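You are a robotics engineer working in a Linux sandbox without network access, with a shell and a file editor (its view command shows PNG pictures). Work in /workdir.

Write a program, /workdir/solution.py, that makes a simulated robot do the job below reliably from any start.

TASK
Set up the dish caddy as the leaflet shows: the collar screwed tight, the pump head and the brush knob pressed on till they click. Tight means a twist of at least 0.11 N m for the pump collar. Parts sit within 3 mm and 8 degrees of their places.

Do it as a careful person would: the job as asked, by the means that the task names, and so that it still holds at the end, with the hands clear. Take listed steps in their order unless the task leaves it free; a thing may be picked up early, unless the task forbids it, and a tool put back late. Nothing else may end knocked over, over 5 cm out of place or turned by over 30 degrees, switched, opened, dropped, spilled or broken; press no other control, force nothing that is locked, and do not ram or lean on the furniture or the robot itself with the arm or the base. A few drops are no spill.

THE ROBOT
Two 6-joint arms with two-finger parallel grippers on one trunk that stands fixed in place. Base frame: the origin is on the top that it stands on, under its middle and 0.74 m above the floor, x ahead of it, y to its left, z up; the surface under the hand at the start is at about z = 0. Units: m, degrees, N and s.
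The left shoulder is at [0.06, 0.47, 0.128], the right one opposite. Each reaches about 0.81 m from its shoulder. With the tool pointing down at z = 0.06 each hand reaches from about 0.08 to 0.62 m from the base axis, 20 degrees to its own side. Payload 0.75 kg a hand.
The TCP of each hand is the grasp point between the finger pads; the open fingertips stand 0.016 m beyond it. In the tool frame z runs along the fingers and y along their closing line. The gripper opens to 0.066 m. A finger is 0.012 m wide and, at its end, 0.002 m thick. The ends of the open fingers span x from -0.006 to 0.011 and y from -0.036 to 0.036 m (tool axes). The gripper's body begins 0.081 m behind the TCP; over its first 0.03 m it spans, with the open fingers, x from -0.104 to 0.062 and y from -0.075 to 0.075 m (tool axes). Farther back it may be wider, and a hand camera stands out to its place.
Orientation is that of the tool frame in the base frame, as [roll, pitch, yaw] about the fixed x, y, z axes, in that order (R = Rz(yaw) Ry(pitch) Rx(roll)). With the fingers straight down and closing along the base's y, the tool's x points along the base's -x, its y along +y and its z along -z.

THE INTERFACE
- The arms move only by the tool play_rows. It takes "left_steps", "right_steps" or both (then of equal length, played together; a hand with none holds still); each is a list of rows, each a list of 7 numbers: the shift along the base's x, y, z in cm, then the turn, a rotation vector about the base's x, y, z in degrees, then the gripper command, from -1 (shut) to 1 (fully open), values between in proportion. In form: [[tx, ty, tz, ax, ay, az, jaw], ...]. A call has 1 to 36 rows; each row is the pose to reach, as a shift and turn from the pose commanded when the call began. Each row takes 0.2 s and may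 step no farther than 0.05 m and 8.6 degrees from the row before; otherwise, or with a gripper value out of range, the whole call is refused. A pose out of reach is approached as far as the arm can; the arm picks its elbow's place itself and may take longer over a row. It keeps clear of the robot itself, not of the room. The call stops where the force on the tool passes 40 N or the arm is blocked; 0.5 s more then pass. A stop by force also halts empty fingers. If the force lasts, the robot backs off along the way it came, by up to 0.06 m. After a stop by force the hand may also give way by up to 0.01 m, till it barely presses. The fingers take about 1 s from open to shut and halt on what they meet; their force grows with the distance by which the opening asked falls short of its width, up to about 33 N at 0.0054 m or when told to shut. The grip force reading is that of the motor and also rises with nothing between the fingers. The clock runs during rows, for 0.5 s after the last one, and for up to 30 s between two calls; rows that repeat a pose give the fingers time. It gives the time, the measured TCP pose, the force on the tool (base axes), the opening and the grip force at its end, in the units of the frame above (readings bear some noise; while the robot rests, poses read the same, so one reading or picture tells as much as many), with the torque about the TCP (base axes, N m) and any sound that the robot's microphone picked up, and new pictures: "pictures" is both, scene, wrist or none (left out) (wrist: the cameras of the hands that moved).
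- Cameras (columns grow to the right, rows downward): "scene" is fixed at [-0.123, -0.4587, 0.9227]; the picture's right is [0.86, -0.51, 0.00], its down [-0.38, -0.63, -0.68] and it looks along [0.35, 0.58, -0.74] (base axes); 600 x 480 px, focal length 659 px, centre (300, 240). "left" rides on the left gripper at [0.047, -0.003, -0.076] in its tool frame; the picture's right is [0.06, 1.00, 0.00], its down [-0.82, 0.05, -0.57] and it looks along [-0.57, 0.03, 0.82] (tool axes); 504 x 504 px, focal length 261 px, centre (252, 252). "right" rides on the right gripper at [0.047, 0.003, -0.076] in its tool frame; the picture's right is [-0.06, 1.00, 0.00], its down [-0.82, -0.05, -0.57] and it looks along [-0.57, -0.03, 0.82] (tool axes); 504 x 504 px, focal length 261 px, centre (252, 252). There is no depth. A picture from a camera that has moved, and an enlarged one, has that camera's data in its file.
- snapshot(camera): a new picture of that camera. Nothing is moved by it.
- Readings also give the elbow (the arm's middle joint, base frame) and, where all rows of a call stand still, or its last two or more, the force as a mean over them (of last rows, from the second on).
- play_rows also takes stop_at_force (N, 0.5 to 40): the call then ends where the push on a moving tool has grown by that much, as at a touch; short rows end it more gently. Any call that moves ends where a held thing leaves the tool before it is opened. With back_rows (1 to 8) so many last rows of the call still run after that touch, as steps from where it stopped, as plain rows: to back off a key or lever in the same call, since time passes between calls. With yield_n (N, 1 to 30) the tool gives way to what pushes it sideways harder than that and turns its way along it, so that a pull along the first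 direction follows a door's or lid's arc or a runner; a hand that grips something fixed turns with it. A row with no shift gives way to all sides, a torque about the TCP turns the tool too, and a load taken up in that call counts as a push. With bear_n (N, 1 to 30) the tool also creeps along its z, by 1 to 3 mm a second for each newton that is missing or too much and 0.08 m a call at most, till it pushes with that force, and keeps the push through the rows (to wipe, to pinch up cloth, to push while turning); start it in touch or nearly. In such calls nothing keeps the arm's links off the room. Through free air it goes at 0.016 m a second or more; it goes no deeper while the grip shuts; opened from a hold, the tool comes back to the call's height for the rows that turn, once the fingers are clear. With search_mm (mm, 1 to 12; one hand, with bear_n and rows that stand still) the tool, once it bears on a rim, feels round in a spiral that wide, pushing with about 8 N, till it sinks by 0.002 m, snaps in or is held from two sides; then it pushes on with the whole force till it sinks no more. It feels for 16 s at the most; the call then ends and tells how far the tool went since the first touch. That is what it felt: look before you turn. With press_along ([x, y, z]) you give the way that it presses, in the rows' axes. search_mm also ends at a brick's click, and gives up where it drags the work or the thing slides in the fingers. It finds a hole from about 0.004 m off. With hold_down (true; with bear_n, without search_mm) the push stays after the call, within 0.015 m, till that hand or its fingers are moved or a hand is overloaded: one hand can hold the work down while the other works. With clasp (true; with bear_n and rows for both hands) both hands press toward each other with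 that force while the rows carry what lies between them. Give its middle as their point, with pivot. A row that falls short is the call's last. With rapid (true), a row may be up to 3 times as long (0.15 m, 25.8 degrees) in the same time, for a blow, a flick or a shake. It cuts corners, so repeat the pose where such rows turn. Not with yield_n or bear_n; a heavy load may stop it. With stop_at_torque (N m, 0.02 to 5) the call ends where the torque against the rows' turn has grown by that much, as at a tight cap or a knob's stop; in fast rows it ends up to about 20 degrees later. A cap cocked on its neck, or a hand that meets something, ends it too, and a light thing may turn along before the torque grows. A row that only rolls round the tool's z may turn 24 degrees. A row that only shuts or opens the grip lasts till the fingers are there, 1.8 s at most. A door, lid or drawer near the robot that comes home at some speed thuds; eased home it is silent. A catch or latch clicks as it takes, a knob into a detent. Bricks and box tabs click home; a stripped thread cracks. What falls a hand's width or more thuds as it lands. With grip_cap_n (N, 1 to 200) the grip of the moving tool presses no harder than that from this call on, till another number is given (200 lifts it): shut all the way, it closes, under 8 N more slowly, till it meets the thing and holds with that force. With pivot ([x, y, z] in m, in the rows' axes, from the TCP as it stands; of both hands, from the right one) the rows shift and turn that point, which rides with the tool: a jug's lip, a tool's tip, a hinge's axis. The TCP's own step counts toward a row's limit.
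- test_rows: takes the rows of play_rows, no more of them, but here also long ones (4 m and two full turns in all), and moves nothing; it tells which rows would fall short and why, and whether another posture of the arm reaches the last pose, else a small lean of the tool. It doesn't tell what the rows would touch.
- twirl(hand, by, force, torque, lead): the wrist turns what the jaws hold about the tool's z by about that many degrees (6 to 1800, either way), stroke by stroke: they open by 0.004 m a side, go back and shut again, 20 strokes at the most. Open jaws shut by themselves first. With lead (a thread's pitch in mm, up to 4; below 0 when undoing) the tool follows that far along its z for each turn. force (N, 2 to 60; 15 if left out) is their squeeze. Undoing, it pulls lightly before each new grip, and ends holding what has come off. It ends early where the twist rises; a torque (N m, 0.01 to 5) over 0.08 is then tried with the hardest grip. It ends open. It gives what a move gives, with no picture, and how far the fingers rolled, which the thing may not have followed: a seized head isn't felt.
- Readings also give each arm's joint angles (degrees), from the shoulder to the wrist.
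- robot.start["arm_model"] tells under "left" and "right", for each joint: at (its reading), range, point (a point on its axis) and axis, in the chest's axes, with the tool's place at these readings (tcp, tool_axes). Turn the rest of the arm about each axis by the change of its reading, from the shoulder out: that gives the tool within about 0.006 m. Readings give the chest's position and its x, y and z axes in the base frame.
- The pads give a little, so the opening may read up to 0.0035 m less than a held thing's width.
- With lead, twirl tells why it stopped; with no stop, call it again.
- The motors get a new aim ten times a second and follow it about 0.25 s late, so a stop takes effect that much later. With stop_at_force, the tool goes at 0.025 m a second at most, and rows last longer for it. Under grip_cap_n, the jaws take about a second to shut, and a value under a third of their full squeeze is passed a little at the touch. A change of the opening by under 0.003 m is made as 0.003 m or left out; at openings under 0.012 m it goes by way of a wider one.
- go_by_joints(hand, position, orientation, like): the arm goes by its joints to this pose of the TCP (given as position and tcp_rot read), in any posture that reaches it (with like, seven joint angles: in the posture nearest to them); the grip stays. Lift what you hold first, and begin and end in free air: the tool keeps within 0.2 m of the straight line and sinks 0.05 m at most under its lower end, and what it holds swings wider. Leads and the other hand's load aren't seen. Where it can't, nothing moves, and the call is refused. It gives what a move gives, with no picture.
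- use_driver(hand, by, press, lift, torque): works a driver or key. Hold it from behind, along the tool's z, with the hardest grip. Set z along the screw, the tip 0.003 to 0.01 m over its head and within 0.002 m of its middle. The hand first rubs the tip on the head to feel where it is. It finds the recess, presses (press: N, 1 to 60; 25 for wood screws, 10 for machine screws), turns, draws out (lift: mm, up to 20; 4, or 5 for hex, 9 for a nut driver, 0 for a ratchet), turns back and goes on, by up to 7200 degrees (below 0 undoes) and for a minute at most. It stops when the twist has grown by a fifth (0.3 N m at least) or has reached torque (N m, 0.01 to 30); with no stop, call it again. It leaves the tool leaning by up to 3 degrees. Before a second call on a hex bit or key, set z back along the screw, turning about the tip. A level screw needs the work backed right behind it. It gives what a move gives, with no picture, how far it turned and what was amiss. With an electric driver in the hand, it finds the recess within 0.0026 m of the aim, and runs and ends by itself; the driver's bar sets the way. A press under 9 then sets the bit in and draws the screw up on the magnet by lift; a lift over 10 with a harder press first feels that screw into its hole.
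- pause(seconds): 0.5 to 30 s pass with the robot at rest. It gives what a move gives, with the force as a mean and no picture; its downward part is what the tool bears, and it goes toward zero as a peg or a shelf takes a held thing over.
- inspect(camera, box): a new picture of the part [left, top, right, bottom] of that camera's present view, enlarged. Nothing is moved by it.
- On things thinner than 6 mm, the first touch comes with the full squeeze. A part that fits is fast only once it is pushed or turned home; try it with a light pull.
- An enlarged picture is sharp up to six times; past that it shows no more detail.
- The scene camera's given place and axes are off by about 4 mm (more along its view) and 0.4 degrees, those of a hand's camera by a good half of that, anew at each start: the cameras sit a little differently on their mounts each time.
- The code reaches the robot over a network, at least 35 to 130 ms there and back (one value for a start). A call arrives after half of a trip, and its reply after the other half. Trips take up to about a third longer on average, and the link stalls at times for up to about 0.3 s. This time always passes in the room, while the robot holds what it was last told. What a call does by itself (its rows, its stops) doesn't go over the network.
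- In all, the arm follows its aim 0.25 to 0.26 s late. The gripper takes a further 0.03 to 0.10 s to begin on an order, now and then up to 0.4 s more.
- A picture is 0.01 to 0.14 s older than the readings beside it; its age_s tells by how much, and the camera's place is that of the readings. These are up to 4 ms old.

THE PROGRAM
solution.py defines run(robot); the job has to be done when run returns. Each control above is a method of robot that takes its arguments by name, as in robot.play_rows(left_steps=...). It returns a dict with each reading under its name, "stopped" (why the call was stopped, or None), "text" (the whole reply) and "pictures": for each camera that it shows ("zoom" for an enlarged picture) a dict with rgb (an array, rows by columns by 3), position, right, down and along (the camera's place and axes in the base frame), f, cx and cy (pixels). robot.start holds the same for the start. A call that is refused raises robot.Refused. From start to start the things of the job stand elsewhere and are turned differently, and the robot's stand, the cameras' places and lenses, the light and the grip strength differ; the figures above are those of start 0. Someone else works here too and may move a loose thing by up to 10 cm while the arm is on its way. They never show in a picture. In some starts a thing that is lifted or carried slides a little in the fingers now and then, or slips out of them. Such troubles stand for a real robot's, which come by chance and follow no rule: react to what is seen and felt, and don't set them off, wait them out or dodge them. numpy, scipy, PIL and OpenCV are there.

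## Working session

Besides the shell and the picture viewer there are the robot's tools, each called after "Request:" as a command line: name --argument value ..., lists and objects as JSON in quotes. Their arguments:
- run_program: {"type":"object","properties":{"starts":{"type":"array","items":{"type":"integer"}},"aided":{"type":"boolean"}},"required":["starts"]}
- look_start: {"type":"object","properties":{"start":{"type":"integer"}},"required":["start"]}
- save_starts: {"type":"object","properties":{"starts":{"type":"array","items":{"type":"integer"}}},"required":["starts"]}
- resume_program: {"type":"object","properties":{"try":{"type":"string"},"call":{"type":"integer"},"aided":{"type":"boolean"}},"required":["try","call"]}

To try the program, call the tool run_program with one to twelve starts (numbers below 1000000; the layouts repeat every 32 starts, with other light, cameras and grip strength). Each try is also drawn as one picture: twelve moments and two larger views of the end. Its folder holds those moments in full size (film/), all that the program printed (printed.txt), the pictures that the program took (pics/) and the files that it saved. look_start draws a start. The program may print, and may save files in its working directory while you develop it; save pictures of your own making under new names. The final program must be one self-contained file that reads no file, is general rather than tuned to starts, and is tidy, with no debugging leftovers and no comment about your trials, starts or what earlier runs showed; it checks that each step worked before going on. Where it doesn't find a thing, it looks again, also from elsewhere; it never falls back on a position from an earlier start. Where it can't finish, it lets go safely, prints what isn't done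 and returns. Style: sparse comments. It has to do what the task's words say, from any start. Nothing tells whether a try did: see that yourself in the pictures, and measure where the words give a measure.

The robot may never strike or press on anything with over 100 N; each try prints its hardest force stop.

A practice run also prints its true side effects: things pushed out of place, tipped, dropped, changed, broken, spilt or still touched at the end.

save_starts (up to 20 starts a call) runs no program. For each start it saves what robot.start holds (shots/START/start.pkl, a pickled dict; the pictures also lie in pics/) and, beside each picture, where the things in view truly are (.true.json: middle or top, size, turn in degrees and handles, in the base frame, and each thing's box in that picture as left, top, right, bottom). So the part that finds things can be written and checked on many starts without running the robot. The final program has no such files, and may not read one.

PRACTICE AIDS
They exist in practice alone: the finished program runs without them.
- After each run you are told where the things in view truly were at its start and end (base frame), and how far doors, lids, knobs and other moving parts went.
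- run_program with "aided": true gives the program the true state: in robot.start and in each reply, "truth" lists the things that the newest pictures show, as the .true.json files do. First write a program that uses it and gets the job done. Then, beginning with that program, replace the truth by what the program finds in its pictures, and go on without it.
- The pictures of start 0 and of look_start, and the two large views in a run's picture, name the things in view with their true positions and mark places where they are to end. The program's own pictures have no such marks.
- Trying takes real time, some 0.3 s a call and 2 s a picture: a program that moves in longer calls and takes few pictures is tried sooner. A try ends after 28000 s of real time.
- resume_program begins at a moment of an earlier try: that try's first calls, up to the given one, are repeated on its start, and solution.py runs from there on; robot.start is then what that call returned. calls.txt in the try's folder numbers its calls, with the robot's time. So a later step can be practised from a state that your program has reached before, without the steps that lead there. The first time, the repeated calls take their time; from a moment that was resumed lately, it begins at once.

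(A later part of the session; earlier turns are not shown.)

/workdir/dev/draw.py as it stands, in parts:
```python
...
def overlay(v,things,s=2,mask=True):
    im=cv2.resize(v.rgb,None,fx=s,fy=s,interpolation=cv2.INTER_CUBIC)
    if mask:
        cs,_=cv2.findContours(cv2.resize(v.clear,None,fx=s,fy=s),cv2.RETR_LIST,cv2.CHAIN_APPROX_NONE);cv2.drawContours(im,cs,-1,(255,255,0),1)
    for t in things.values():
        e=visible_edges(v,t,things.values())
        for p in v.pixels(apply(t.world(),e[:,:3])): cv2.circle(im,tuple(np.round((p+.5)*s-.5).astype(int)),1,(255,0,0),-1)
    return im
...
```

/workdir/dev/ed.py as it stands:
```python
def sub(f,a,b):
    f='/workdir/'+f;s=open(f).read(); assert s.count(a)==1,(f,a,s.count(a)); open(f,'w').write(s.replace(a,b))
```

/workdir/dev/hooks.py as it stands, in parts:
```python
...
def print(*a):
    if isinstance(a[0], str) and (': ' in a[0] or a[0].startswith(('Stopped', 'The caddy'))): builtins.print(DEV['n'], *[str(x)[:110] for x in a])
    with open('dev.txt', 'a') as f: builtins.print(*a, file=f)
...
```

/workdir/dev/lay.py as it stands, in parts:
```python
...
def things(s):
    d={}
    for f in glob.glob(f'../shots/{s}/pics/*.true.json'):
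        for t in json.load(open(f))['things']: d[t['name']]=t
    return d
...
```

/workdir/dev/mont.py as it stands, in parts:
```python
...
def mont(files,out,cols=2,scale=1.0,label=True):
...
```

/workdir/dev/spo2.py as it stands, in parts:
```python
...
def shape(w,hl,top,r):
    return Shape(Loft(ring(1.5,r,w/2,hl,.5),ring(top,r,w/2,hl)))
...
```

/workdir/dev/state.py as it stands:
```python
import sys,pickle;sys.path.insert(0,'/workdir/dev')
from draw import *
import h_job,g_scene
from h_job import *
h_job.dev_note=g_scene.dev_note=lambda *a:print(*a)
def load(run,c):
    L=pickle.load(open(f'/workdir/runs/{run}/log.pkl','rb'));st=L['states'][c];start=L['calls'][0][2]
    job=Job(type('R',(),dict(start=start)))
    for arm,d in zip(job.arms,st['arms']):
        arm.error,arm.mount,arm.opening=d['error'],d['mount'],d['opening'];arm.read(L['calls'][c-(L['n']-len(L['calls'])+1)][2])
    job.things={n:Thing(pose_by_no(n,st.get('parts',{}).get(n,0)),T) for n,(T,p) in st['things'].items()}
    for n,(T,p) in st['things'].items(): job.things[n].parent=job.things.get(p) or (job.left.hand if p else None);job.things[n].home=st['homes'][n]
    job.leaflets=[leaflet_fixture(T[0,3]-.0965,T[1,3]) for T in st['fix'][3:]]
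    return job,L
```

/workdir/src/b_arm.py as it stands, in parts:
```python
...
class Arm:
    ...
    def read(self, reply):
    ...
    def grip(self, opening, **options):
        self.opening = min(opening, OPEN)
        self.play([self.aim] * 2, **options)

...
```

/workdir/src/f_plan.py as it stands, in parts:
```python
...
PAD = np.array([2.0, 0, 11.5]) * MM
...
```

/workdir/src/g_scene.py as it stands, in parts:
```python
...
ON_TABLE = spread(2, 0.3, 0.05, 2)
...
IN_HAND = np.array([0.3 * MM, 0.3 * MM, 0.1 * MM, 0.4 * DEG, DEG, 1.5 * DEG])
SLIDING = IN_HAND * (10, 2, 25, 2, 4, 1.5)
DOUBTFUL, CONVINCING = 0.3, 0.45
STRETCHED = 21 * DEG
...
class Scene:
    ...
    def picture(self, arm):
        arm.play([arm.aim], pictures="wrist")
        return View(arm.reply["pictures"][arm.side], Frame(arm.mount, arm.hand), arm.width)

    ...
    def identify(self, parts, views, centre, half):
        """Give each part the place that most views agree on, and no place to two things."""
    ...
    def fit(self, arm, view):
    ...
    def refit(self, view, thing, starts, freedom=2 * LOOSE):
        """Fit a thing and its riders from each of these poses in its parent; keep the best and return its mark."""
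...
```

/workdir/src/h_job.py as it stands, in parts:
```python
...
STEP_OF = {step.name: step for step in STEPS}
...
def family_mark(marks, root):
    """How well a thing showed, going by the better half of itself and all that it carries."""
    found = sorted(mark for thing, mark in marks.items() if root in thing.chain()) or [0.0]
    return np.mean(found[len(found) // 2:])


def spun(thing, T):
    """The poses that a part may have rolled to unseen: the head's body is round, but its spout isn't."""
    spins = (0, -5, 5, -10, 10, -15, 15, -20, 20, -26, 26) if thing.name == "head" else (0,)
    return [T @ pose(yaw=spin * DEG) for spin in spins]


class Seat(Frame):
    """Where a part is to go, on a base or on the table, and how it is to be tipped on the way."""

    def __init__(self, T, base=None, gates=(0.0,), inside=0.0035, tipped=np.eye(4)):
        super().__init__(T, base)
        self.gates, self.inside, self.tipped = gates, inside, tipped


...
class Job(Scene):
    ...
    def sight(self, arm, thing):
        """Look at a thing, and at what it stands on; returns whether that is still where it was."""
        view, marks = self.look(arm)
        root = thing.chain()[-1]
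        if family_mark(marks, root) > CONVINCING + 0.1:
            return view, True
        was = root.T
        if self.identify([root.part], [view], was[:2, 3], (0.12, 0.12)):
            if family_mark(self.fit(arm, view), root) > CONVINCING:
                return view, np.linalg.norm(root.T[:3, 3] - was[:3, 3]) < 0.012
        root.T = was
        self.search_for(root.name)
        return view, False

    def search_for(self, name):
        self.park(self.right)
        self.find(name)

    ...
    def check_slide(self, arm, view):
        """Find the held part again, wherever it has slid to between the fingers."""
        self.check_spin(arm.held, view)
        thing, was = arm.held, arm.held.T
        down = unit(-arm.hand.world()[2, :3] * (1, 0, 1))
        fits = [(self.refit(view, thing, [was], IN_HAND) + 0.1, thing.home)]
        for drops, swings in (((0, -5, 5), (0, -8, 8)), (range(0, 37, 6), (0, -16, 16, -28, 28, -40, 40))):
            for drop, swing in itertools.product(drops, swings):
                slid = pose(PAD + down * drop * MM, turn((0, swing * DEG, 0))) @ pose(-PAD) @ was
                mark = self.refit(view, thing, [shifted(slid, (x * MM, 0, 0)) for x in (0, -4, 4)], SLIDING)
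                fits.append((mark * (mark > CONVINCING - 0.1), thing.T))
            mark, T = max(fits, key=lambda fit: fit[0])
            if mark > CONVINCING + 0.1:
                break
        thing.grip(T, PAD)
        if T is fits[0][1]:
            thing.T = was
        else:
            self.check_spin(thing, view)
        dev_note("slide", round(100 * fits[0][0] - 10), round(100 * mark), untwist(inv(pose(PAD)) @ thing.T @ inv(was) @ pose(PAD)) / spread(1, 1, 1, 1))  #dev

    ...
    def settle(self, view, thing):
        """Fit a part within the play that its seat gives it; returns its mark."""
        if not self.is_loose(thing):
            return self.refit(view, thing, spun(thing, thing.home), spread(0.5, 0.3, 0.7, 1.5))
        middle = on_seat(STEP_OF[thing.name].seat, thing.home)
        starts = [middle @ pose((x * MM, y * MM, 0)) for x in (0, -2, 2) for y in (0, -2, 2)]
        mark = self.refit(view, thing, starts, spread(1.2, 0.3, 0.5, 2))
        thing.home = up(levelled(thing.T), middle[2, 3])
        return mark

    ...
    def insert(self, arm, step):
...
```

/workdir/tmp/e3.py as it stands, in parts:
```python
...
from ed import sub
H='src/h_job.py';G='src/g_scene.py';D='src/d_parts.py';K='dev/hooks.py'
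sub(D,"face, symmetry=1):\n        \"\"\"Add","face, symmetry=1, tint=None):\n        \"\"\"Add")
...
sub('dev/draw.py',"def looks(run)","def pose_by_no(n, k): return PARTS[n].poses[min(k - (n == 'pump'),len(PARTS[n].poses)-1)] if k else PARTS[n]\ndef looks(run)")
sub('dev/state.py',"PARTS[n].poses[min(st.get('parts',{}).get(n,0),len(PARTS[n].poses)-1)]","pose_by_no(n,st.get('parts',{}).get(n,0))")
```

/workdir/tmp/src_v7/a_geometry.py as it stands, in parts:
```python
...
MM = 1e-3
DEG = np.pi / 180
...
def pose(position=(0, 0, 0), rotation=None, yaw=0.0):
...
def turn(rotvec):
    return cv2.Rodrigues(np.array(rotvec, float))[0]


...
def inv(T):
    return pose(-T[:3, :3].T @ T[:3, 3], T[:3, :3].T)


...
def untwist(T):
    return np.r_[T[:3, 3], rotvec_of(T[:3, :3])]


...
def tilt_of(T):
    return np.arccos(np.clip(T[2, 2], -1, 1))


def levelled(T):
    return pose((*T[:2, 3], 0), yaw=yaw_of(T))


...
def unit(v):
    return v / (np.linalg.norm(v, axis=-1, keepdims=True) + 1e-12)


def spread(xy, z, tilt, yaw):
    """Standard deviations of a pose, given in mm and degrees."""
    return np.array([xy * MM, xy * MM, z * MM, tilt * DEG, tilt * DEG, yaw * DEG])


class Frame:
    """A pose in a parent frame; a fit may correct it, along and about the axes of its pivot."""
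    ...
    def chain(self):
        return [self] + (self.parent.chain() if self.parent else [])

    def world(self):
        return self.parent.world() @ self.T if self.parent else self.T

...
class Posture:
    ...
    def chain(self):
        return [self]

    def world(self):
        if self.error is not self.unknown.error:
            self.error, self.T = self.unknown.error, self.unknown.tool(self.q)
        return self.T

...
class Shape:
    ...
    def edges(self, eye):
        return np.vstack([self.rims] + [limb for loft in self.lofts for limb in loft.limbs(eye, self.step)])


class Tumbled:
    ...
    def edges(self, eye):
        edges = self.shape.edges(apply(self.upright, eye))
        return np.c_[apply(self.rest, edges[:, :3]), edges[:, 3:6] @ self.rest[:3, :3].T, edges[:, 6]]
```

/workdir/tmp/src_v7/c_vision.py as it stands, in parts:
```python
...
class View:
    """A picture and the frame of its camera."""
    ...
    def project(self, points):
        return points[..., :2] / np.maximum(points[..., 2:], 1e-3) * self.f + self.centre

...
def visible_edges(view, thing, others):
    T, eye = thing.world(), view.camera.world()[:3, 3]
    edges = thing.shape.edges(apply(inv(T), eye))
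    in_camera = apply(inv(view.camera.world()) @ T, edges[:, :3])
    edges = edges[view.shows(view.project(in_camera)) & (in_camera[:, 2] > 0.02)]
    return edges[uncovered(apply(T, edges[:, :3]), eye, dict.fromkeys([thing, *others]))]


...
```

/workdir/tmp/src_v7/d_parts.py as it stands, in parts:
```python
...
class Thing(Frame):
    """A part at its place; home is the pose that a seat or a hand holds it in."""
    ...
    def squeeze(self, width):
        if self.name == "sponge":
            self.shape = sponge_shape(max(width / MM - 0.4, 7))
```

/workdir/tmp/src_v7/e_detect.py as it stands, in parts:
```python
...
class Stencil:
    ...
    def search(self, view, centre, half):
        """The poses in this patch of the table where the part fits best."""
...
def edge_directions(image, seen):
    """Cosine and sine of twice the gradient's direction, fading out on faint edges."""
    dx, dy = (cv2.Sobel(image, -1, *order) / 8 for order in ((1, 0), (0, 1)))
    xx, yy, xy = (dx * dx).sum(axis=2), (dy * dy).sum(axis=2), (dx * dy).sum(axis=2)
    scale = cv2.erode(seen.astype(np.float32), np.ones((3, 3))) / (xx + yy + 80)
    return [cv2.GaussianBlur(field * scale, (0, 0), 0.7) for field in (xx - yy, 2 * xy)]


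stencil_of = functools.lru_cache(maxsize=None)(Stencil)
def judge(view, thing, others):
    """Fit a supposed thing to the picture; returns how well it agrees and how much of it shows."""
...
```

```bash
cd /workdir/dev && python3 - <<'E'
from ed import sub
sub('src/h_job.py','''        root = thing.chain()[-1]
        if family_mark(marks, root) > CONVINCING + 0.1:
            return view, True
        was = root.T
        if self.identify([root.part], [view], was[:2, 3], (0.12, 0.12)):
            if family_mark(self.fit(arm, view), root) > CONVINCING:
                return view, np.linalg.norm(root.T[:3, 3] - was[:3, 3]) < 0.012
        root.T = was
        self.search_for(root.name)
''','''        root = thing.chain()[-1]
        mark, was, hand = family_mark(marks, root), root.T, arm.hand.T
        if mark > CERTAIN:
            return view, True
        arm.hand.T, reach = np.eye(4), 0.025 if mark > CONVINCING + 0.1 else 0.12
        if self.identify([root.part], [view], was[:2, 3], (reach, reach)):
            if family_mark(self.fit(arm, view), root) > max(mark, CONVINCING):
                return view, np.linalg.norm(root.T[:3, 3] - was[:3, 3]) < 0.012
        root.T, arm.hand.T = was, hand
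        if mark > CONVINCING:
            return view, family_mark(self.fit(arm, view), root) > CONVINCING
        self.search_for(root.name)
''')
sub('src/g_scene.py','DOUBTFUL, CONVINCING = 0.3, 0.45','DOUBTFUL, CONVINCING, CERTAIN = 0.3, 0.45, 0.68')
E
cat ../src/e_detect.py; (python3 t38.py 4 035 > ../tmp/o1.txt & python3 t38.py 4 030 > ../tmp/o2.txt; wait); cat ../tmp/o1.txt ../tmp/o2.txt
```

```text
from d_parts import *  #dev


# --------------------------------------------------------------- detection

ABOVE = np.array([0, 0, 10.0])


class Stencil:
    """The outline and the footprint of a part, seen from straight above."""

    def __init__(self, part):
        self.part, self.reach, shape = part, part.shape.radius, part.shape
        self.cell = 3 * MM if part.name == "caddy" else 1.5 * MM
        edges = shape.edges(ABOVE)
        x, y, z, dx, dy, _, weights = edges[~shape.hides(edges[:, :3], ABOVE)].T
        self.points, self.angles = np.c_[x, y], np.arctan2(dx, -dy)
        self.weights = weights * np.exp(-((z - part.face) / 0.008) ** 2) * np.hypot(dx, dy)
        cells = grid((0, 0), (self.reach, self.reach), self.cell, -MM).reshape(-1, 3)
        self.footprint = cells[shape.hides(cells, ABOVE), :2]
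        count = int(2 * np.pi * self.reach / (3 * self.cell) / part.symmetry) if part.symmetry else 1
        self.yaws = np.arange(count) * 2 * np.pi / count / max(part.symmetry, 1)

    def kernel(self, points, values, yaw):
        half = int(self.reach / self.cell) + 2
        x, y = np.round(points @ pose(yaw=yaw)[:2, :2].T / self.cell).astype(int).T + half
        kernel = np.zeros((2 * half + 1, 2 * half + 1), np.float32)
        np.add.at(kernel, (y, x), values)
        return kernel

    def search(self, view, centre, half):
        """The poses in this patch of the table where the part fits best."""
        cells = grid(centre, np.add(half, self.reach), self.cell, self.part.face)
        pixels = view.pixels(cells)
        seen = view.shows(pixels) & (np.linalg.norm(cells - view.camera.world()[:3, 3], axis=2) < view.range)
        likeness = (self.part.likeness(view.colours(pixels)) * seen).astype(np.float32)
        likely = cv2.blur(likeness, (7, 7)) > 0.4
        if not likely.any():
            return []
        border = int(2 * self.reach / self.cell)
        window = tuple(slice(max(k.min() - border, 0), k.max() + border) for k in np.nonzero(likely))
        cells, pixels, seen, likeness = cells[window], pixels[window], seen[window], likeness[window]
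        fields = edge_directions(view.sample(pixels), seen)
        best, best_yaw = np.zeros(seen.shape, np.float32), np.zeros(seen.shape)
        for yaw in self.yaws:
            angles = 2 * (self.angles + yaw)
            outline = sum(correlate(field, self.kernel(self.points, self.weights * wave(angles), yaw))
                          for field, wave in zip(fields, (np.cos, np.sin))) / self.weights.sum()
            score = outline * correlate(likeness, self.kernel(self.footprint, 1 / len(self.footprint), yaw))
            best_yaw[score > best] = yaw
            best = np.maximum(best, score)
        best *= np.all(np.abs(cells[..., :2] - centre) <= half, axis=2)
        peaks = np.argwhere((best == ndimage.maximum_filter(best, 9)) & (best > max(0.04, 0.4 * best.max())))
        peaks = sorted(map(tuple, peaks), key=lambda k: -best[k])[:3]
        return [pose((*cells[k][:2], 0), yaw=best_yaw[k]) for k in peaks]

    def colour_fit(self, view, T, others=()):
        """How well the colour agrees where nothing covers the part, and what share of it is in the picture."""
        cells = self.footprint[::len(self.footprint) // 150 + 1]
        points = apply(T, np.c_[cells, np.full(len(cells), self.part.face)])
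        pixels = view.pixels(points)
        seen = view.shows(pixels)
        likeness = self.part.likeness(view.colours(pixels[None])[0])
        free = seen & uncovered(points, view.camera.world()[:3, 3], others)
        return likeness[free].sum() / max(free.sum(), seen.sum() / 3, 1), seen.mean()


def correlate(image, kernel):
    return cv2.filter2D(image, -1, kernel, borderType=cv2.BORDER_CONSTANT)


def edge_directions(image, seen):
    """Cosine and sine of twice the gradient's direction, fading out on faint edges."""
    dx, dy = (cv2.Sobel(image, -1, *order) / 8 for order in ((1, 0), (0, 1)))
    xx, yy, xy = (dx * dx).sum(axis=2), (dy * dy).sum(axis=2), (dx * dy).sum(axis=2)
    scale = cv2.erode(seen.astype(np.float32), np.ones((3, 3))) / (xx + yy + 80)
    return [cv2.GaussianBlur(field * scale, (0, 0), 0.7) for field in (xx - yy, 2 * xy)]


stencil_of = functools.lru_cache(maxsize=None)(Stencil)


def judge(view, thing, others):
    """Fit a supposed thing to the picture; returns how well it agrees and how much of it shows."""
    stencil = stencil_of(thing.part)
    seen = stencil.colour_fit(view, thing.world())[1]
    if seen < 0.3:
        return 0.0, 0.0
    edges = visible_edges(view, thing, others)
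    if len(edges) < 12:
        return 0.0, 0.0
    size = view.f * 0.004 / np.linalg.norm(thing.world()[:3, 3] - view.camera.world()[:3, 3])
    matches = refine([(view, thing, edges)], {thing: (thing.T, spread(4, 2, 0.5, 6))},
                     (size + 1.5, size / 2 + 1.5, 2))
    return mark_of(matches) * np.sqrt(stencil.colour_fit(view, thing.world(), others)[0]), seen
205 basket False 0.76 [ 99.02 -43.61] [ 0.08 -0.    0.77]
205 basket True 0.76 [ 99.02 -43.61] [ 0.08 -0.    0.77]
205 basket True 0.76 [ 99.02 -43.61] [ 0.08 -0.    0.77]
205 basket True 0.76 [ 99.03 -43.61] [ 0.08 -0.    0.77]
bottle 48 refused 1 wrong 1 good marks [67.27 71.23 77.13] ['e3 y1 m59/74 h1.5']
pump 48 refused 0 wrong 0 good marks [71.8  76.75 81.63] []
collar 48 refused 0 wrong 0 good marks [69.46 71.46 78.91] []
head 48 refused 0 wrong 0 good marks [55.45 63.56 70.42] []
cup 48 refused 4 wrong 0 good marks [73.52 80.3  88.11] []
brush 48 refused 0 wrong 0 good marks [68.35 81.96 87.77] []
knob 48 refused 0 wrong 0 good marks [74.34 75.91 84.16] []
basket 44 refused 0 wrong 4 good marks [66.73 78.85 82.68] ['e3 y0 m48/83 h1.9', 'e3 y0 m48/83 h1.9', 'e3 y0 m48/83 h1.9', 'e3 y0 m48/83 h2.0']
sponge 44 refused 0 wrong 0 good marks [79.55 87.29 90.7 ] []
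bottle 48 refused 0 wrong 0 good marks [63.03 68.07 77.79] []
pump 48 refused 0 wrong 0 good marks [71.29 75.54 81.79] []
collar 48 refused 0 wrong 0 good marks [69.79 70.77 76.95] []
head 48 refused 0 wrong 0 good marks [59.58 59.72 68.15] []
cup 48 refused 0 wrong 0 good marks [74.97 80.23 86.79] []
brush 48 refused 0 wrong 0 good marks [70.92 85.39 88.4 ] []
basket 48 refused 0 wrong 0 good marks [62.45 66.64 82.53] []
sponge 48 refused 0 wrong 0 good marks [82.69 84.16 90.63] []
knob 44 refused 0 wrong 0 good marks [73.92 77.69 84.97] []
```

```bash
cd /workdir/dev; grep -A1 "plan basket" ../runs/035*/dev.txt | grep "basket:0.83" | cut -c1-200; grep -A1 "plan bottle" ../runs/035*/dev.txt | grep "bottle:0.74" | cut -c1-200
```

```text
../runs/035_start218/dev.txt-333 look caddy:0.62 basket:0.83 [ 0.1  0.1  0.4 -0.1 -0.2  0. ] 
../runs/035_start219/dev.txt-337 look basket:0.83 [-0.   0.   0.2  0.  -0.1 -0. ] 
../runs/035_start218/dev.txt-26 look knob:0.88 collar:0.83 bottle:0.74 [-0.   0.2  0.2  0.   0.  -0. ] 
```

```bash
cd /workdir/dev; cat > t39.py <<'E'
import sys;sys.path.insert(0,'/workdir/dev')
from state import *
h_job.dev_note=g_scene.dev_note=lambda *a:None
g_scene.dev_look=lambda *a:None
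ims=[]
for run,n,name in (('035_start218',333,'basket'),('035_start219',337,'basket'),('035_start218',26,'bottle')):
    job,L=load(run,n);arm=job.left;pic=picture(run,L,n);lk=[l for l in L['looks'] if l['n']==n][-1]
    view=View(pic,Frame(arm.mount,arm.hand),arm.width);t=job.things[name];ref=lk['things'][name]
    print(run,name)
    for T in stencil_of(t.part).search(view,ref[:2,3],(.12,.12)):
        th=Thing(t.part,T);m=judge(view,th,[]);print(' start',untwist(inv(ref)@T)/spread(1,1,1,1),'judged',np.round(m,2),untwist(inv(ref)@th.T)/spread(1,1,1,1))
        t.T=levelled(th.T);arm.hand.T=np.eye(4);print('   fit',round(job.fit(arm,view)[t],2),untwist(inv(ref)@t.T)/spread(1,1,1,1),untwist(arm.hand.T)/spread(1,1,1,1))
        ims.append(overlay(view,job.things));arm.hand.T=np.eye(4)
mont(ims[:6],'/workdir/tmp/m.png',3,.5)
E
python3 t39.py
```

```text
035_start218 basket
 start [ 0.   -0.   -0.14 -0.01 -0.   -1.98] judged [0.76 1.  ] [-0.26  0.45  0.43  0.3   0.15 -0.  ]
   fit 0.83 [-0.08  0.01  0.01  0.    0.   -0.  ] [ 0.13 -0.    0.38 -0.07 -0.2   0.03]
 start [-17.78 -79.25  -0.12  -0.01  -0.01 -98.41] judged [0.25 1.  ] [-17.55 -77.33   0.37   0.18   0.46 -98.52]
   fit 0.32 [-17.4  -77.77  -0.04  -0.01  -0.01 -98.19] [ 0.04 -0.02 -0.01 -0.04  0.04  0.03]
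 start [ -8.66 -79.08  -0.12  -0.01  -0.01 -98.41] judged [0.25 1.  ] [ -9.87 -78.13   0.54   0.31   0.14 -97.43]
   fit 0.32 [-10.44 -78.83  -0.07  -0.01  -0.01 -97.65] [ 0.06  0.08 -0.12 -0.02  0.07  0.  ]
035_start219 basket
 start [-0.   -0.   -0.02 -0.01  0.    2.26] judged [0.67 1.  ] [-0.08 -1.94 -1.22 -2.34 -0.08  0.26]
   fit 0.47 [-0.21 -2.04 -0.29  0.    0.    0.26] [-0.03  0.03 -1.89 -0.02 -0.14 -0.  ]
035_start218 bottle
 start [-0.   -0.   -0.08 -0.01  0.    4.65] judged [0.54 1.  ] [ 0.04 -0.07  0.65  0.06 -0.14  0.61]
   fit 0.76 [-0.06 -0.13  0.02 -0.   -0.    0.3 ] [-0.04  0.08  0.32  0.03  0.05 -0.  ]
```

```bash
cd /workdir/dev && python3 - <<'E'
from ed import sub
sub('src/h_job.py','''            if family_mark(self.fit(arm, view), root) > max(mark, CONVINCING):
''','''            self.refit(view, root, around(root.T), ON_TABLE)
            if family_mark(self.fit(arm, view), root) > max(mark, CONVINCING):
''')
sub('src/h_job.py','''        starts = [middle @ pose((x * MM, y * MM, 0)) for x in (0, -2, 2) for y in (0, -2, 2)]
        mark = self.refit(view, thing, starts, spread(1.2, 0.3, 0.5, 2))
''','''        mark = self.refit(view, thing, around(middle), spread(1.2, 0.3, 0.5, 2))
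''')
sub('src/h_job.py','''def spun(thing, T):
''','''def around(T):
    """Poses to start a fit from, since a rim's inner edge may be taken for its outer one."""
    return [T @ pose((x * MM, y * MM, 0)) for x in (0, -2, 2) for y in (0, -2, 2)]


def spun(thing, T):
''')
E
(python3 t38.py 4 035 > ../tmp/o1.txt & python3 t38.py 4 023 > ../tmp/o2.txt; wait); cat ../tmp/o1.txt ../tmp/o2.txt
```

```text
205 basket False 0.76 [ 99.02 -43.61] [ 0.08 -0.    0.77]
205 basket True 0.76 [ 99.03 -43.61] [ 0.08 -0.    0.78]
205 basket True 0.76 [ 99.03 -43.61] [ 0.08 -0.    0.78]
205 basket True 0.76 [ 99.02 -43.61] [ 0.08 -0.    0.77]
bottle 48 refused 0 wrong 0 good marks [70.03 72.27 77.01] []
pump 48 refused 0 wrong 0 good marks [71.64 76.78 81.53] []
collar 48 refused 0 wrong 0 good marks [69.46 71.37 78.88] []
head 48 refused 0 wrong 0 good marks [55.57 63.29 70.19] []
cup 48 refused 4 wrong 0 good marks [73.85 80.24 88.1 ] []
brush 48 refused 0 wrong 0 good marks [68.33 81.92 87.77] []
knob 48 refused 0 wrong 0 good marks [74.34 75.89 84.12] []
basket 44 refused 0 wrong 0 good marks [78.7  78.86 82.7 ] []
sponge 44 refused 0 wrong 0 good marks [79.5  87.41 90.74] []
bottle 48 refused 0 wrong 0 good marks [65.72 68.45 76.94] []
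pump 48 refused 0 wrong 0 good marks [71.94 77.29 83.12] []
collar 48 refused 0 wrong 0 good marks [69.41 70.66 77.5 ] []
head 48 refused 0 wrong 0 good marks [50.58 61.33 66.64] []
cup 48 refused 4 wrong 0 good marks [78.3  80.11 84.72] []
brush 48 refused 0 wrong 0 good marks [75.11 77.19 86.2 ] []
knob 48 refused 0 wrong 0 good marks [64.62 69.37 81.26] []
basket 44 refused 1 wrong 0 good marks [64.6  68.1  82.22] []
sponge 44 refused 0 wrong 0 good marks [84.89 86.29 91.11] []
```

```bash
cd /workdir/dev; cat > t40.py <<'E'
"""offline check_slide robustness"""
import sys,collections;sys.path.insert(0,'/workdir/dev')
from state import *
h_job.dev_note=g_scene.dev_note=lambda *a:None
g_scene.dev_look=lambda *a:None
rng=np.random.default_rng(0);res=collections.defaultdict(list)
runs=[r.split('/')[-1] for p in sys.argv[1:] for r in sorted(glob.glob(f'../runs/{p}*'))]
for run in runs:
    if run[-3:] in ('204','205'): continue
    for w in [l.split() for l in open(f'../runs/{run}/dev.txt')]:
        if len(w)<3 or w[1]!='slide': continue
        n=int(w[0]);job,L=load(run,n);st=L['states'][n];arm=job.left
        if not st['arms'][0]['held']: continue
        t=arm.held=job.things[st['arms'][0]['held']];arm.hold=STEP_OF[t.name];arm.hand.T=st['arms'][0]['res'];t.squeeze(arm.width)
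        ref=t.T;view=View(picture(run,L,n),Frame(arm.mount,arm.hand),arm.width);down=unit(-arm.hand.world()[2,:3]*(1,0,1))
        top={'bottle':28,'pump':20,'basket':12,'sponge':18}.get(t.name,8)
        for kind in range(3):
            drop,swing=(0,0) if kind==0 else (rng.uniform(2,top),rng.normal()*10) if kind==1 else (-rng.uniform(3,11),rng.normal()*5)
            S=pose(PAD+down*drop*MM,turn((0,swing*DEG,0)))@pose(-PAD)
            t.grip(inv(S)@ref,PAD);job.check_slide(arm,view)
            e=np.linalg.norm((t.T-ref)[:3,3])/MM;res[t.name,kind].append((e,tilt_of(inv(ref)@t.T)/DEG,job.refit(view,t,[t.T],IN_HAND)))
for name in STEP_OF:
    print(name,end=': ')
    for kind in range(3):
        a=np.array(res[name,kind]);bad=a[:,0]>3
        print(['still','down','up'][kind],f'{bad.sum()}/{len(a)}',np.sort(np.round(a[bad,2]*100).astype(int))[-6:],end=' ')
    print('marks',np.sort(np.round(np.array(res[name,0])[:,2]*100).astype(int))[:4])
E
time (python3 t40.py 035_start19 035_start20 > ../tmp/o1.txt & python3 t40.py 030_start16 > ../tmp/o2.txt; wait); cat ../tmp/o1.txt ../tmp/o2.txt
```

```text
bottle: still 0/12 [] down 9/12 [37 37 39 40 50 53] up 5/12 [14 25 32 43 45] marks [47 51 51 54]
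pump: still 0/12 [] down 5/12 [51 65 68 73 73] up 6/12 [39 60 62 63 66 69] marks [67 68 72 73]
collar: still 0/12 [] down 0/12 [] up 3/12 [ 0 59 64] marks [56 57 60 61]
head: still 1/12 [55] down 2/12 [60 66] up 5/12 [48 52 56 57 71] marks [55 55 59 62]
cup: still 0/12 [] down 0/12 [] up 0/12 [] marks [62 65 66 67]
brush: still 0/12 [] down 0/12 [] up 4/12 [36 47 50 65] marks [68 70 71 73]
knob: still 0/14 [] down 2/14 [59 77] up 0/14 [] marks [58 74 80 81]
basket: still 0/12 [] down 1/12 [50] up 5/12 [48 50 55 57 69] marks [72 72 77 77]
sponge: still 0/13 [] down 2/13 [36 65] up 1/13 [65] marks [60 67 69 73]
bottle: still 0/16 [] down 11/16 [22 26 45 47 47 48] up 9/16 [28 37 39 41 42 42] marks [42 44 50 57]
pump: still 0/16 [] down 10/16 [68 69 69 69 74 74] up 12/16 [65 67 71 72 73 75] marks [59 68 70 71]
collar: still 0/16 [] down 2/16 [57 61] up 3/16 [54 58 69] marks [49 53 54 54]
head: still 0/16 [] down 2/16 [39 60] up 6/16 [40 55 56 56 57 59] marks [57 61 62 64]
cup: still 0/19 [] down 0/19 [] up 2/19 [54 83] marks [54 55 62 62]
brush: still 0/16 [] down 1/16 [67] up 8/16 [56 62 63 63 66 66] marks [59 65 66 67]
knob: still 0/17 [] down 0/17 [] up 3/17 [ 0 56 75] marks [70 71 71 72]
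basket: still 0/18 [] down 2/18 [51 55] up 5/18 [45 47 53 54 55] marks [51 54 65 71]
sponge: still 0/16 [] down 6/16 [50 50 58 61 63 66] up 1/16 [69] marks [62 69 74 75]
real	2m37.386s
user	4m21.542s
sys	0m0.603s
```

```bash
cd /workdir/dev; cat > t41.py <<'E'
"""cache of check_slide situations"""
import sys;sys.path.insert(0,'/workdir/dev')
from state import *
out=[]
for run in [r.split('/')[-1] for p in sys.argv[1:] for r in sorted(glob.glob(f'../runs/{p}*'))]:
    if run[-3:] in ('204','205'): continue
    for w in [l.split() for l in open(f'../runs/{run}/dev.txt')]:
        if len(w)<3 or w[1]!='slide': continue
        n=int(w[0]);job,L=load(run,n);st=L['states'][n]
        if not st['arms'][0]['held']: continue
        first=not any(o['run']==run and o['name']==st['arms'][0]['held'] for o in out)
        out.append(dict(run=run,n=n,name=st['arms'][0]['held'],first=first,pic=picture(run,L,n),L=dict(states={n:st},calls=[L['calls'][0],L['calls'][n]],n=n)))
pickle.dump(out,open('../tmp/slides.pkl','wb'));print(len(out))
E
python3 t41.py 035 030
python3 - <<'E'
import re
s=open('state.py').read()
s=s.replace("def load(run,c):\n    L=pickle.load(open(f'/workdir/runs/{run}/log.pkl','rb'));st","def load(run,c,L=None):\n    L=L or pickle.load(open(f'/workdir/runs/{run}/log.pkl','rb'));st")
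open('state.py','w').write(s)
E
cat > t40.py <<'E'
"""offline check_slide robustness: t40.py names [v]"""
import sys,collections,time;sys.path.insert(0,'/workdir/dev')
from state import *
h_job.dev_note=g_scene.dev_note=lambda *a:None
g_scene.dev_look=lambda *a:None
res=collections.defaultdict(list);names=sys.argv[1].split(',');ims=[]
for c in pickle.load(open('../tmp/slides.pkl','rb')):
    if c['name'] not in names: continue
    n=c['n'];rng=np.random.default_rng(n);job,L=load(c['run'],n,c['L']);st=L['states'][n];arm=job.left
    t=arm.held=job.things[c['name']];arm.hold=STEP_OF[t.name];arm.hand.T=st['arms'][0]['res'];t.squeeze(arm.width)
    ref=t.T;view=View(c['pic'],Frame(arm.mount,arm.hand),arm.width);down=unit(-arm.hand.world()[2,:3]*(1,0,1))
    top={'bottle':28,'pump':20,'basket':12,'sponge':18}.get(t.name,8);m0=job.refit(view,t,[ref],IN_HAND)
    for kind in (0,1 if c['first'] else 2):
        drop,swing=(0,0) if kind==0 else (rng.uniform(2,top),rng.normal()*10) if kind==1 else (-rng.uniform(3,11),rng.normal()*4)
        S=pose(PAD+down*drop*MM,turn((0,swing*DEG,0)))@pose(-PAD)
        t.grip(inv(S)@ref,PAD);t0=time.process_time();job.check_slide(arm,view);t0=time.process_time()-t0
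        e=(inv(ref)@t.T)[:3,3]/MM;tl=tilt_of(inv(ref)@t.T)/DEG;m=job.refit(view,t,[t.T],IN_HAND);bad=np.hypot(*e[:2])>2.5 or abs(e[2])>4 or tl>4
        res[t.name,kind].append((bad,m,t0))
        if bad and len(sys.argv)>2:
            print(t.name,c['run'][-3:],n,f'drop {drop:.0f} swing {swing:.0f} err',np.round(e),f'tilt {tl:.0f} mark {100*m:.0f}/{100*m0:.0f}')
            if kind==1: ims.append(overlay(view,job.things))
for name in names:
    print(name,end=': ')
    for kind in range(3):
        a=np.array(res[name,kind]);print(['still','down','up'][kind],f'{a[:,0].sum():.0f}/{len(a)} ({a[:,2].mean():.1f}s)',end=' ')
    print()
if ims: mont(ims[:6],'/workdir/tmp/m.png',3,.5)
E
(python3 t40.py pump v > ../tmp/o2.txt; python3 t40.py collar,head,cup,brush,knob,basket,sponge >> ../tmp/o2.txt) & sleep 60; python3 t40.py bottle v; wait; cat ../tmp/o2.txt
```

```text
411
bottle 193 37 drop 20 swing -5 err [-3. -0. 20.] tilt 5 mark 26/51
bottle 196 45 drop -8 swing -2 err [ -0.   0. -14.] tilt 0 mark 39/47
bottle 198 37 drop 20 swing -5 err [-0.  3. 20.] tilt 5 mark 20/58
bottle 201 50 drop -9 swing -2 err [ -0.   0. -14.] tilt 0 mark 43/58
bottle 206 34 drop 2 swing -13 err [ 0. 11.  3.] tilt 13 mark 12/51
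bottle 212 35 drop 11 swing 8 err [-0. -0. 11.] tilt 0 mark 43/60
bottle 212 47 drop -9 swing 0 err [-0. -1. -9.] tilt 0 mark 33/64
bottle 218 37 drop 20 swing -5 err [-3.  0. 20.] tilt 5 mark 19/57
bottle 218 52 drop -8 swing 1 err [ -0.   0. -14.] tilt 0 mark 46/65
bottle 219 37 drop 20 swing -5 err [-7.  0. -1.] tilt 4 mark 44/71
bottle 220 37 drop 20 swing -5 err [ 0.  3. 20.] tilt 5 mark 32/67
bottle 220 53 drop -3 swing -3 err [ -0.   1. -14.] tilt 0 mark 51/69
bottle 160 47 drop -9 swing 0 err [-0. -0. -9.] tilt 0 mark 38/62
bottle 162 35 drop 11 swing 8 err [-0.  0. 11.] tilt 0 mark 45/61
bottle 163 35 drop 11 swing 8 err [ 0. -0.  5.] tilt 0 mark 41/60
bottle 165 36 drop 7 swing -3 err [ 1.  0. -4.] tilt 1 mark 40/61
bottle 165 50 drop -9 swing -2 err [ -0.   0. -14.] tilt 0 mark 42/58
bottle 166 37 drop 20 swing -5 err [-0.  3. 20.] tilt 5 mark 15/59
bottle 167 50 drop -9 swing -2 err [ -1.  -0. -14.] tilt 1 mark 47/58
bottle 168 35 drop 11 swing 8 err [ 0.  0. 16.] tilt 0 mark 47/45
bottle 168 46 drop -10 swing 5 err [ -0.  -6. -10.] tilt 5 mark 20/41
bottle 169 35 drop 11 swing 8 err [-0.  0. 11.] tilt 0 mark 46/66
bottle 169 52 drop -8 swing 1 err [-0. -1. -8.] tilt 1 mark 36/65
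bottle 170 36 drop 7 swing -3 err [0. 2. 7.] tilt 3 mark 33/65
bottle 171 35 drop 11 swing 8 err [ 0. -0.  6.] tilt 0 mark 47/70
bottle 171 47 drop -9 swing 0 err [-0. -0. -9.] tilt 0 mark 34/65
bottle 173 35 drop 11 swing 8 err [ 0. -0.  6.] tilt 0 mark 55/64
bottle 174 35 drop 11 swing 8 err [0. 1. 5.] tilt 1 mark 37/52
bottle 174 50 drop -9 swing -2 err [ -0.   1. -15.] tilt 1 mark 42/54
bottle: still 0/44 (0.2s) down 17/22 (0.9s) up 12/22 (0.9s) 
pump 192 66 drop 19 swing -5 err [-1.  1. 10.] tilt 1 mark 68/81
pump 192 86 drop -8 swing -1 err [-2.  2. -2.] tilt 2 mark 69/72
pump 193 64 drop 19 swing -2 err [-3.  0. 19.] tilt 2 mark 61/86
pump 193 80 drop -9 swing -2 err [15.  1. -3.] tilt 9 mark 72/81
pump 198 64 drop 19 swing -2 err [ 0. -0. 11.] tilt 3 mark 68/74
pump 201 68 drop 11 swing 9 err [-0.  1.  5.] tilt 0 mark 77/82
pump 201 86 drop -8 swing -1 err [-3.  8. -4.] tilt 5 mark 69/64
pump 206 63 drop 12 swing 23 err [-1.  1.  6.] tilt 1 mark 65/68
pump 206 79 drop -10 swing -3 err [-3.  6. -7.] tilt 5 mark 64/72
pump 212 80 drop -9 swing -2 err [-4.  0. -2.] tilt 2 mark 73/68
pump 218 86 drop -8 swing -1 err [-5.  2. -1.] tilt 3 mark 68/51
pump 219 93 drop -11 swing -3 err [13. -4. -5.] tilt 7 mark 59/77
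pump 220 70 drop 9 swing -10 err [-3.  3.  5.] tilt 2 mark 70/79
pump 160 80 drop -9 swing -2 err [ 8. -8. -2.] tilt 5 mark 53/67
pump 162 69 drop 12 swing 3 err [-1.  0.  4.] tilt 1 mark 64/76
pump 162 84 drop -9 swing -1 err [-7.  2. -7.] tilt 6 mark 54/63
pump 165 66 drop 19 swing -5 err [-1.  0. 12.] tilt 1 mark 69/77
pump 165 82 drop -11 swing 4 err [-4.  1. -2.] tilt 3 mark 73/78
pump 166 64 drop 19 swing -2 err [-0. -0. 13.] tilt 3 mark 64/72
pump 167 67 drop 9 swing 0 err [ 0. -0.  9.] tilt 0 mark 62/80
pump 167 86 drop -8 swing -1 err [-5.  3. -1.] tilt 3 mark 73/54
pump 169 67 drop 9 swing 0 err [-1.  1.  5.] tilt 0 mark 73/81
pump 169 86 drop -8 swing -1 err [-5.  8. -4.] tilt 6 mark 76/65
pump 170 76 drop -9 swing 7 err [-4.  2. -6.] tilt 4 mark 59/78
pump 171 63 drop 12 swing 23 err [ 34. -10.  16.] tilt 24 mark 42/80
pump 173 64 drop 19 swing -2 err [-0.  0. 12.] tilt 3 mark 69/79
pump 174 65 drop 3 swing 2 err [ 2. -3.  3.] tilt 2 mark 69/79
pump: still 0/44 (0.1s) down 14/22 (0.3s) up 13/22 (0.1s) 
collar: still 0/44 (0.1s) down 7/22 (0.2s) up 8/22 (0.2s) 
head: still 0/46 (0.2s) down 1/22 (0.2s) up 12/24 (0.4s) 
cup: still 0/47 (0.2s) down 0/22 (0.4s) up 5/25 (0.4s) 
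brush: still 0/44 (0.2s) down 0/22 (0.2s) up 9/22 (0.4s) 
knob: still 0/49 (0.1s) down 5/22 (0.2s) up 2/27 (0.2s) 
basket: still 0/48 (0.2s) down 3/22 (0.6s) up 2/26 (0.3s) 
sponge: still 0/45 (0.1s) down 7/22 (0.3s) up 1/23 (0.1s) 
```

View /workdir/tmp/m.png

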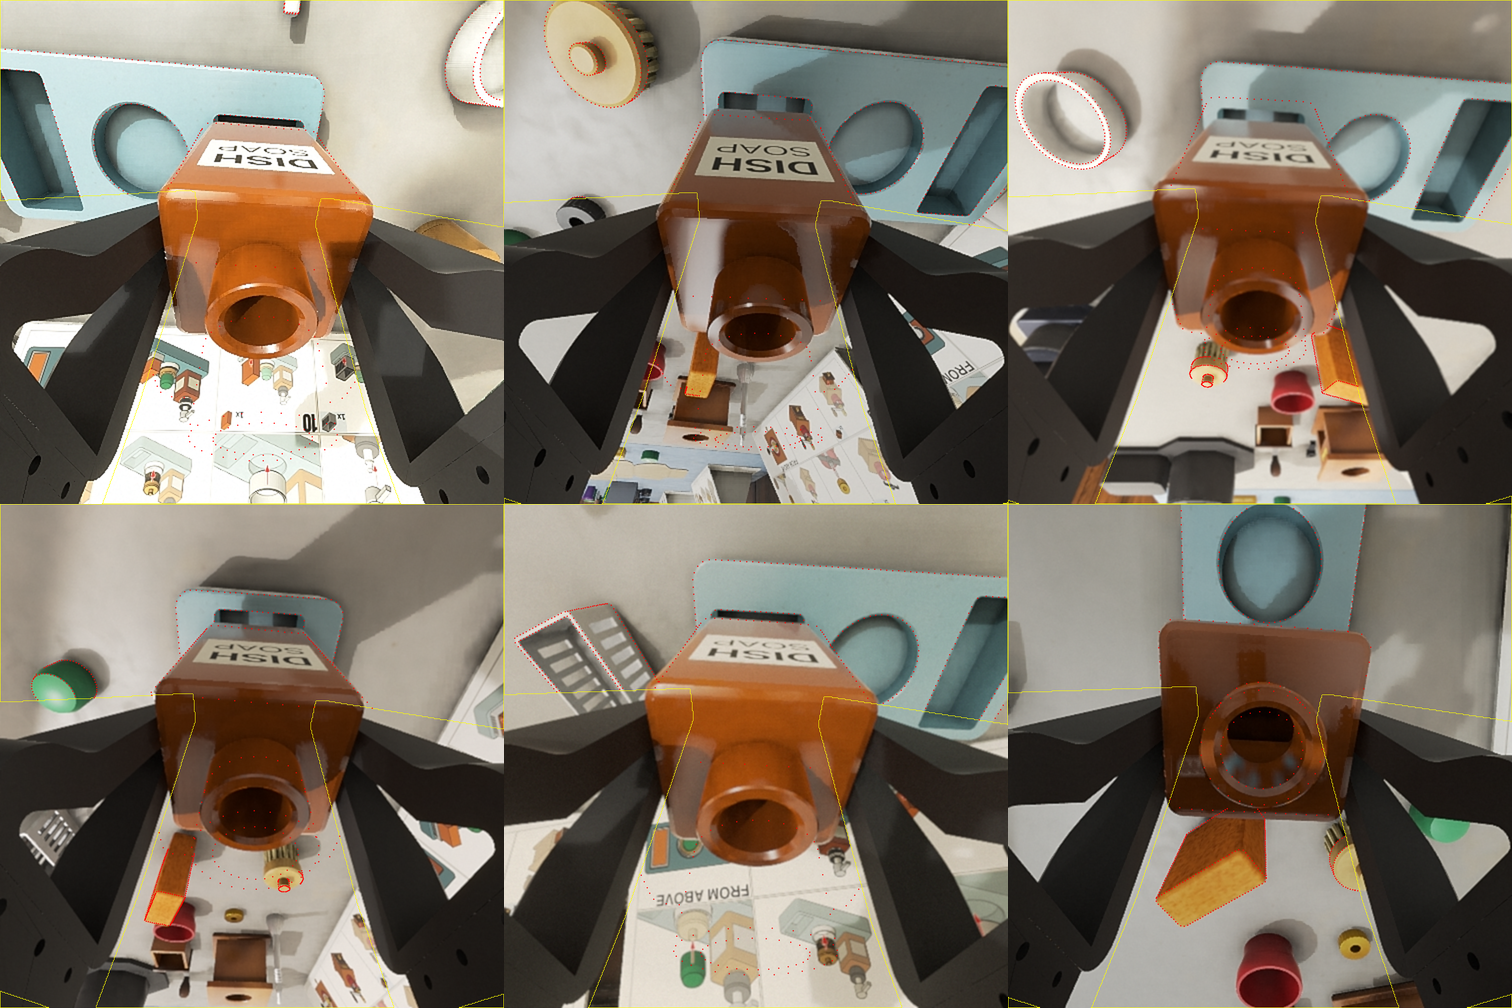

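```bash
cd /workdir; cp -r src tmp/src_v8; sed -n 1,120p src/a_geometry.py
```

```text
"""Sets up the dish caddy.

Every part is an outline model fitted to the hand camera's pictures. The caddy
serves as the gauge for the hand's true pose, and the joints are steered with
their friction allowed for.
"""
import contextlib
import copy
import functools
import itertools

import cv2
import numpy as np
from scipy import ndimage
from scipy.spatial.transform import Rotation

MM = 1e-3
DEG = np.pi / 180


# ---------------------------------------------------------------- geometry

def pose(position=(0, 0, 0), rotation=None, yaw=0.0):
    T = np.eye(4)
    T[:3, 3] = position
    if rotation is None:
        T[:2, :2] = [[np.cos(yaw), -np.sin(yaw)], [np.sin(yaw), np.cos(yaw)]]
    else:
        T[:3, :3] = rotation
    return T


def turn(rotvec):
    return cv2.Rodrigues(np.array(rotvec, float))[0]


def rotvec_of(R):
    return Rotation.from_matrix(R).as_rotvec()


def inv(T):
    return pose(-T[:3, :3].T @ T[:3, 3], T[:3, :3].T)


def apply(T, points):
    return points @ T[:3, :3].T + T[:3, 3]


def twist(v):
    return pose(v[:3], turn(v[3:]))


def untwist(T):
    return np.r_[T[:3, 3], rotvec_of(T[:3, :3])]


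def shifted(T, by):
    return pose(T[:3, 3] + by, T[:3, :3])


def up(poses, height):
    return pose((0, 0, height)) @ poses


def back(poses, distance):
    return poses @ pose((0, 0, -distance))


def yaw_of(T):
    return np.arctan2(T[1, 0], T[0, 0])


def tilt_of(T):
    return np.arccos(np.clip(T[2, 2], -1, 1))


def levelled(T):
    return pose((*T[:2, 3], 0), yaw=yaw_of(T))


def wrap(angle, period=2 * np.pi):
    return (angle + period / 2) % period - period / 2


def unit(v):
    return v / (np.linalg.norm(v, axis=-1, keepdims=True) + 1e-12)


def spread(xy, z, tilt, yaw):
    """Standard deviations of a pose, given in mm and degrees."""
    return np.array([xy * MM, xy * MM, z * MM, tilt * DEG, tilt * DEG, yaw * DEG])


class Frame:
    """A pose in a parent frame; a fit may correct it, along and about the axes of its pivot."""

    def __init__(self, T, parent=None):
        self.T, self.parent, self.unknown, self.pivot = T, parent, self, np.eye(4)

    def chain(self):
        return [self] + (self.parent.chain() if self.parent else [])

    def world(self):
        return self.parent.world() @ self.T if self.parent else self.T

    def attach(self, parent):
        self.T = inv(parent.world()) @ self.world() if parent else self.world()
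        self.parent, self.pivot = parent, np.eye(4)

    def sensitivity(self):
        R, p = self.pivot[:3, :3], self.pivot[:3, 3]
        return np.block([[R, np.cross(p, R.T).T], [0 * R, R]])

    def deviation(self, mean):
        return untwist(inv(mean @ self.pivot) @ self.T @ self.pivot)

    def correct(self, step):
        self.T = self.T @ self.pivot @ twist(step) @ inv(self.pivot)
```

```bash
cd /workdir/dev && python3 - <<'E'
from ed import sub
s=open('../src/h_job.py').read()
a=s.index("        down = unit(-arm.hand.world()[2, :3] * (1, 0, 1))")
b=s.index("        thing.grip(T, PAD)\n        if T is fits[0][1]:")
sub('src/h_job.py',s[a:b],'''        fits = [(self.refit(view, thing, [was], IN_HAND) + 0.08, thing.home)]
        for start in likely_slides(view, Thing(thing.part, was, arm.hand), thing.shape):
            mark = self.refit(view, thing, [start], SLIDING)
            fits.append((mark * (mark > CONVINCING - 0.1), thing.T))
        mark, T = max(fits, key=lambda fit: fit[0])
''')
sub('src/h_job.py','round(100 * fits[0][0] - 10)','round(100 * fits[0][0] - 8)')
sub('src/h_job.py','''class Seat(Frame):
''','''def likely_slides(view, thing, shape):
    """The few poses that fit best, out of all that a part may have slid and swung to between the fingers."""
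    def slid(x, drop, swing):
        return pose(PAD + (down * drop + (x, 0, 0)) * MM, turn((0, swing * DEG, 0))) @ pose(-PAD)

    thing.shape = shape
    was, found, down = thing.T, [], unit(-thing.parent.world()[2, :3] * (1, 0, 1))
    field = np.dot((1, 1j), [cv2.GaussianBlur(part, (0, 0), SIG).ravel() for part in edge_directions(view.image, view.clear)]).reshape(view.clear.shape)
    nearby = np.array([slid(*by) for by in itertools.product(*GRID)])
    for drop, swing in itertools.product(range(-12, 37, 6), range(-36, 37, 12)):
        thing.T = slid(0, drop, swing) @ was
        poses = nearby @ thing.T
        scores = outline_scores(view, field, visible_edges(view, thing, []), thing.parent.world() @ poses)
        found.append((scores.max(), poses[scores.argmax()]))
    return [T for _, T in sorted(found, key=lambda entry: -entry[0])[:TOP]]


import os  #dev
SIG, TOP = float(os.environ.get("SIG", 2.5)), int(os.environ.get("TOP", 6))  #dev
GRID = np.arange(-4.5, 5, 1.5), (-2, 0, 2), (-4.5, -1.5, 1.5, 4.5)  #dev
class Seat(Frame):
''')
sub('src/e_detect.py','''stencil_of = functools''','''def outline_scores(view, field, edges, poses):
    """How well these edge samples follow the picture's edge directions, at each of many poses."""
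    T = np.swapaxes(inv(view.camera.world()) @ poses, 1, 2)
    pixels, beyond = (view.project((edges[:, :3] + edges[:, 3:6] * step) @ T[:, :3, :3] + T[:, 3:, :3])
                      for step in (0, 1e-4))
    x, y = np.moveaxis(np.clip(pixels + 0.5, 0, np.array(field.shape[::-1]) - 1).astype(int), -1, 0)
    along = unit(beyond - pixels) @ (1, -1j)
    return -(field[y, x] * along ** 2).real @ edges[:, 6] / (edges[:, 6].sum() + 10)


stencil_of = functools''')
E
(python3 t40.py pump,collar,head,cup > ../tmp/o2.txt) & python3 t40.py bottle,brush,knob,basket,sponge; wait; cat ../tmp/o2.txt
```

```text
bottle: still 0/44 (0.4s) down 1/22 (0.3s) up 3/22 (0.4s) 
brush: still 0/44 (0.3s) down 1/22 (0.3s) up 11/22 (0.3s) 
knob: still 0/49 (0.2s) down 6/22 (0.2s) up 2/27 (0.2s) 
basket: still 2/48 (0.4s) down 5/22 (0.4s) up 13/26 (0.4s) 
sponge: still 0/45 (0.2s) down 0/22 (0.2s) up 18/23 (0.2s) 
pump: still 0/44 (0.3s) down 4/22 (0.3s) up 22/22 (0.4s) 
collar: still 1/44 (0.2s) down 2/22 (0.2s) up 2/22 (0.2s) 
head: still 0/46 (0.3s) down 3/22 (0.3s) up 3/24 (0.3s) 
cup: still 0/47 (0.3s) down 1/22 (0.3s) up 2/25 (0.3s) 
```

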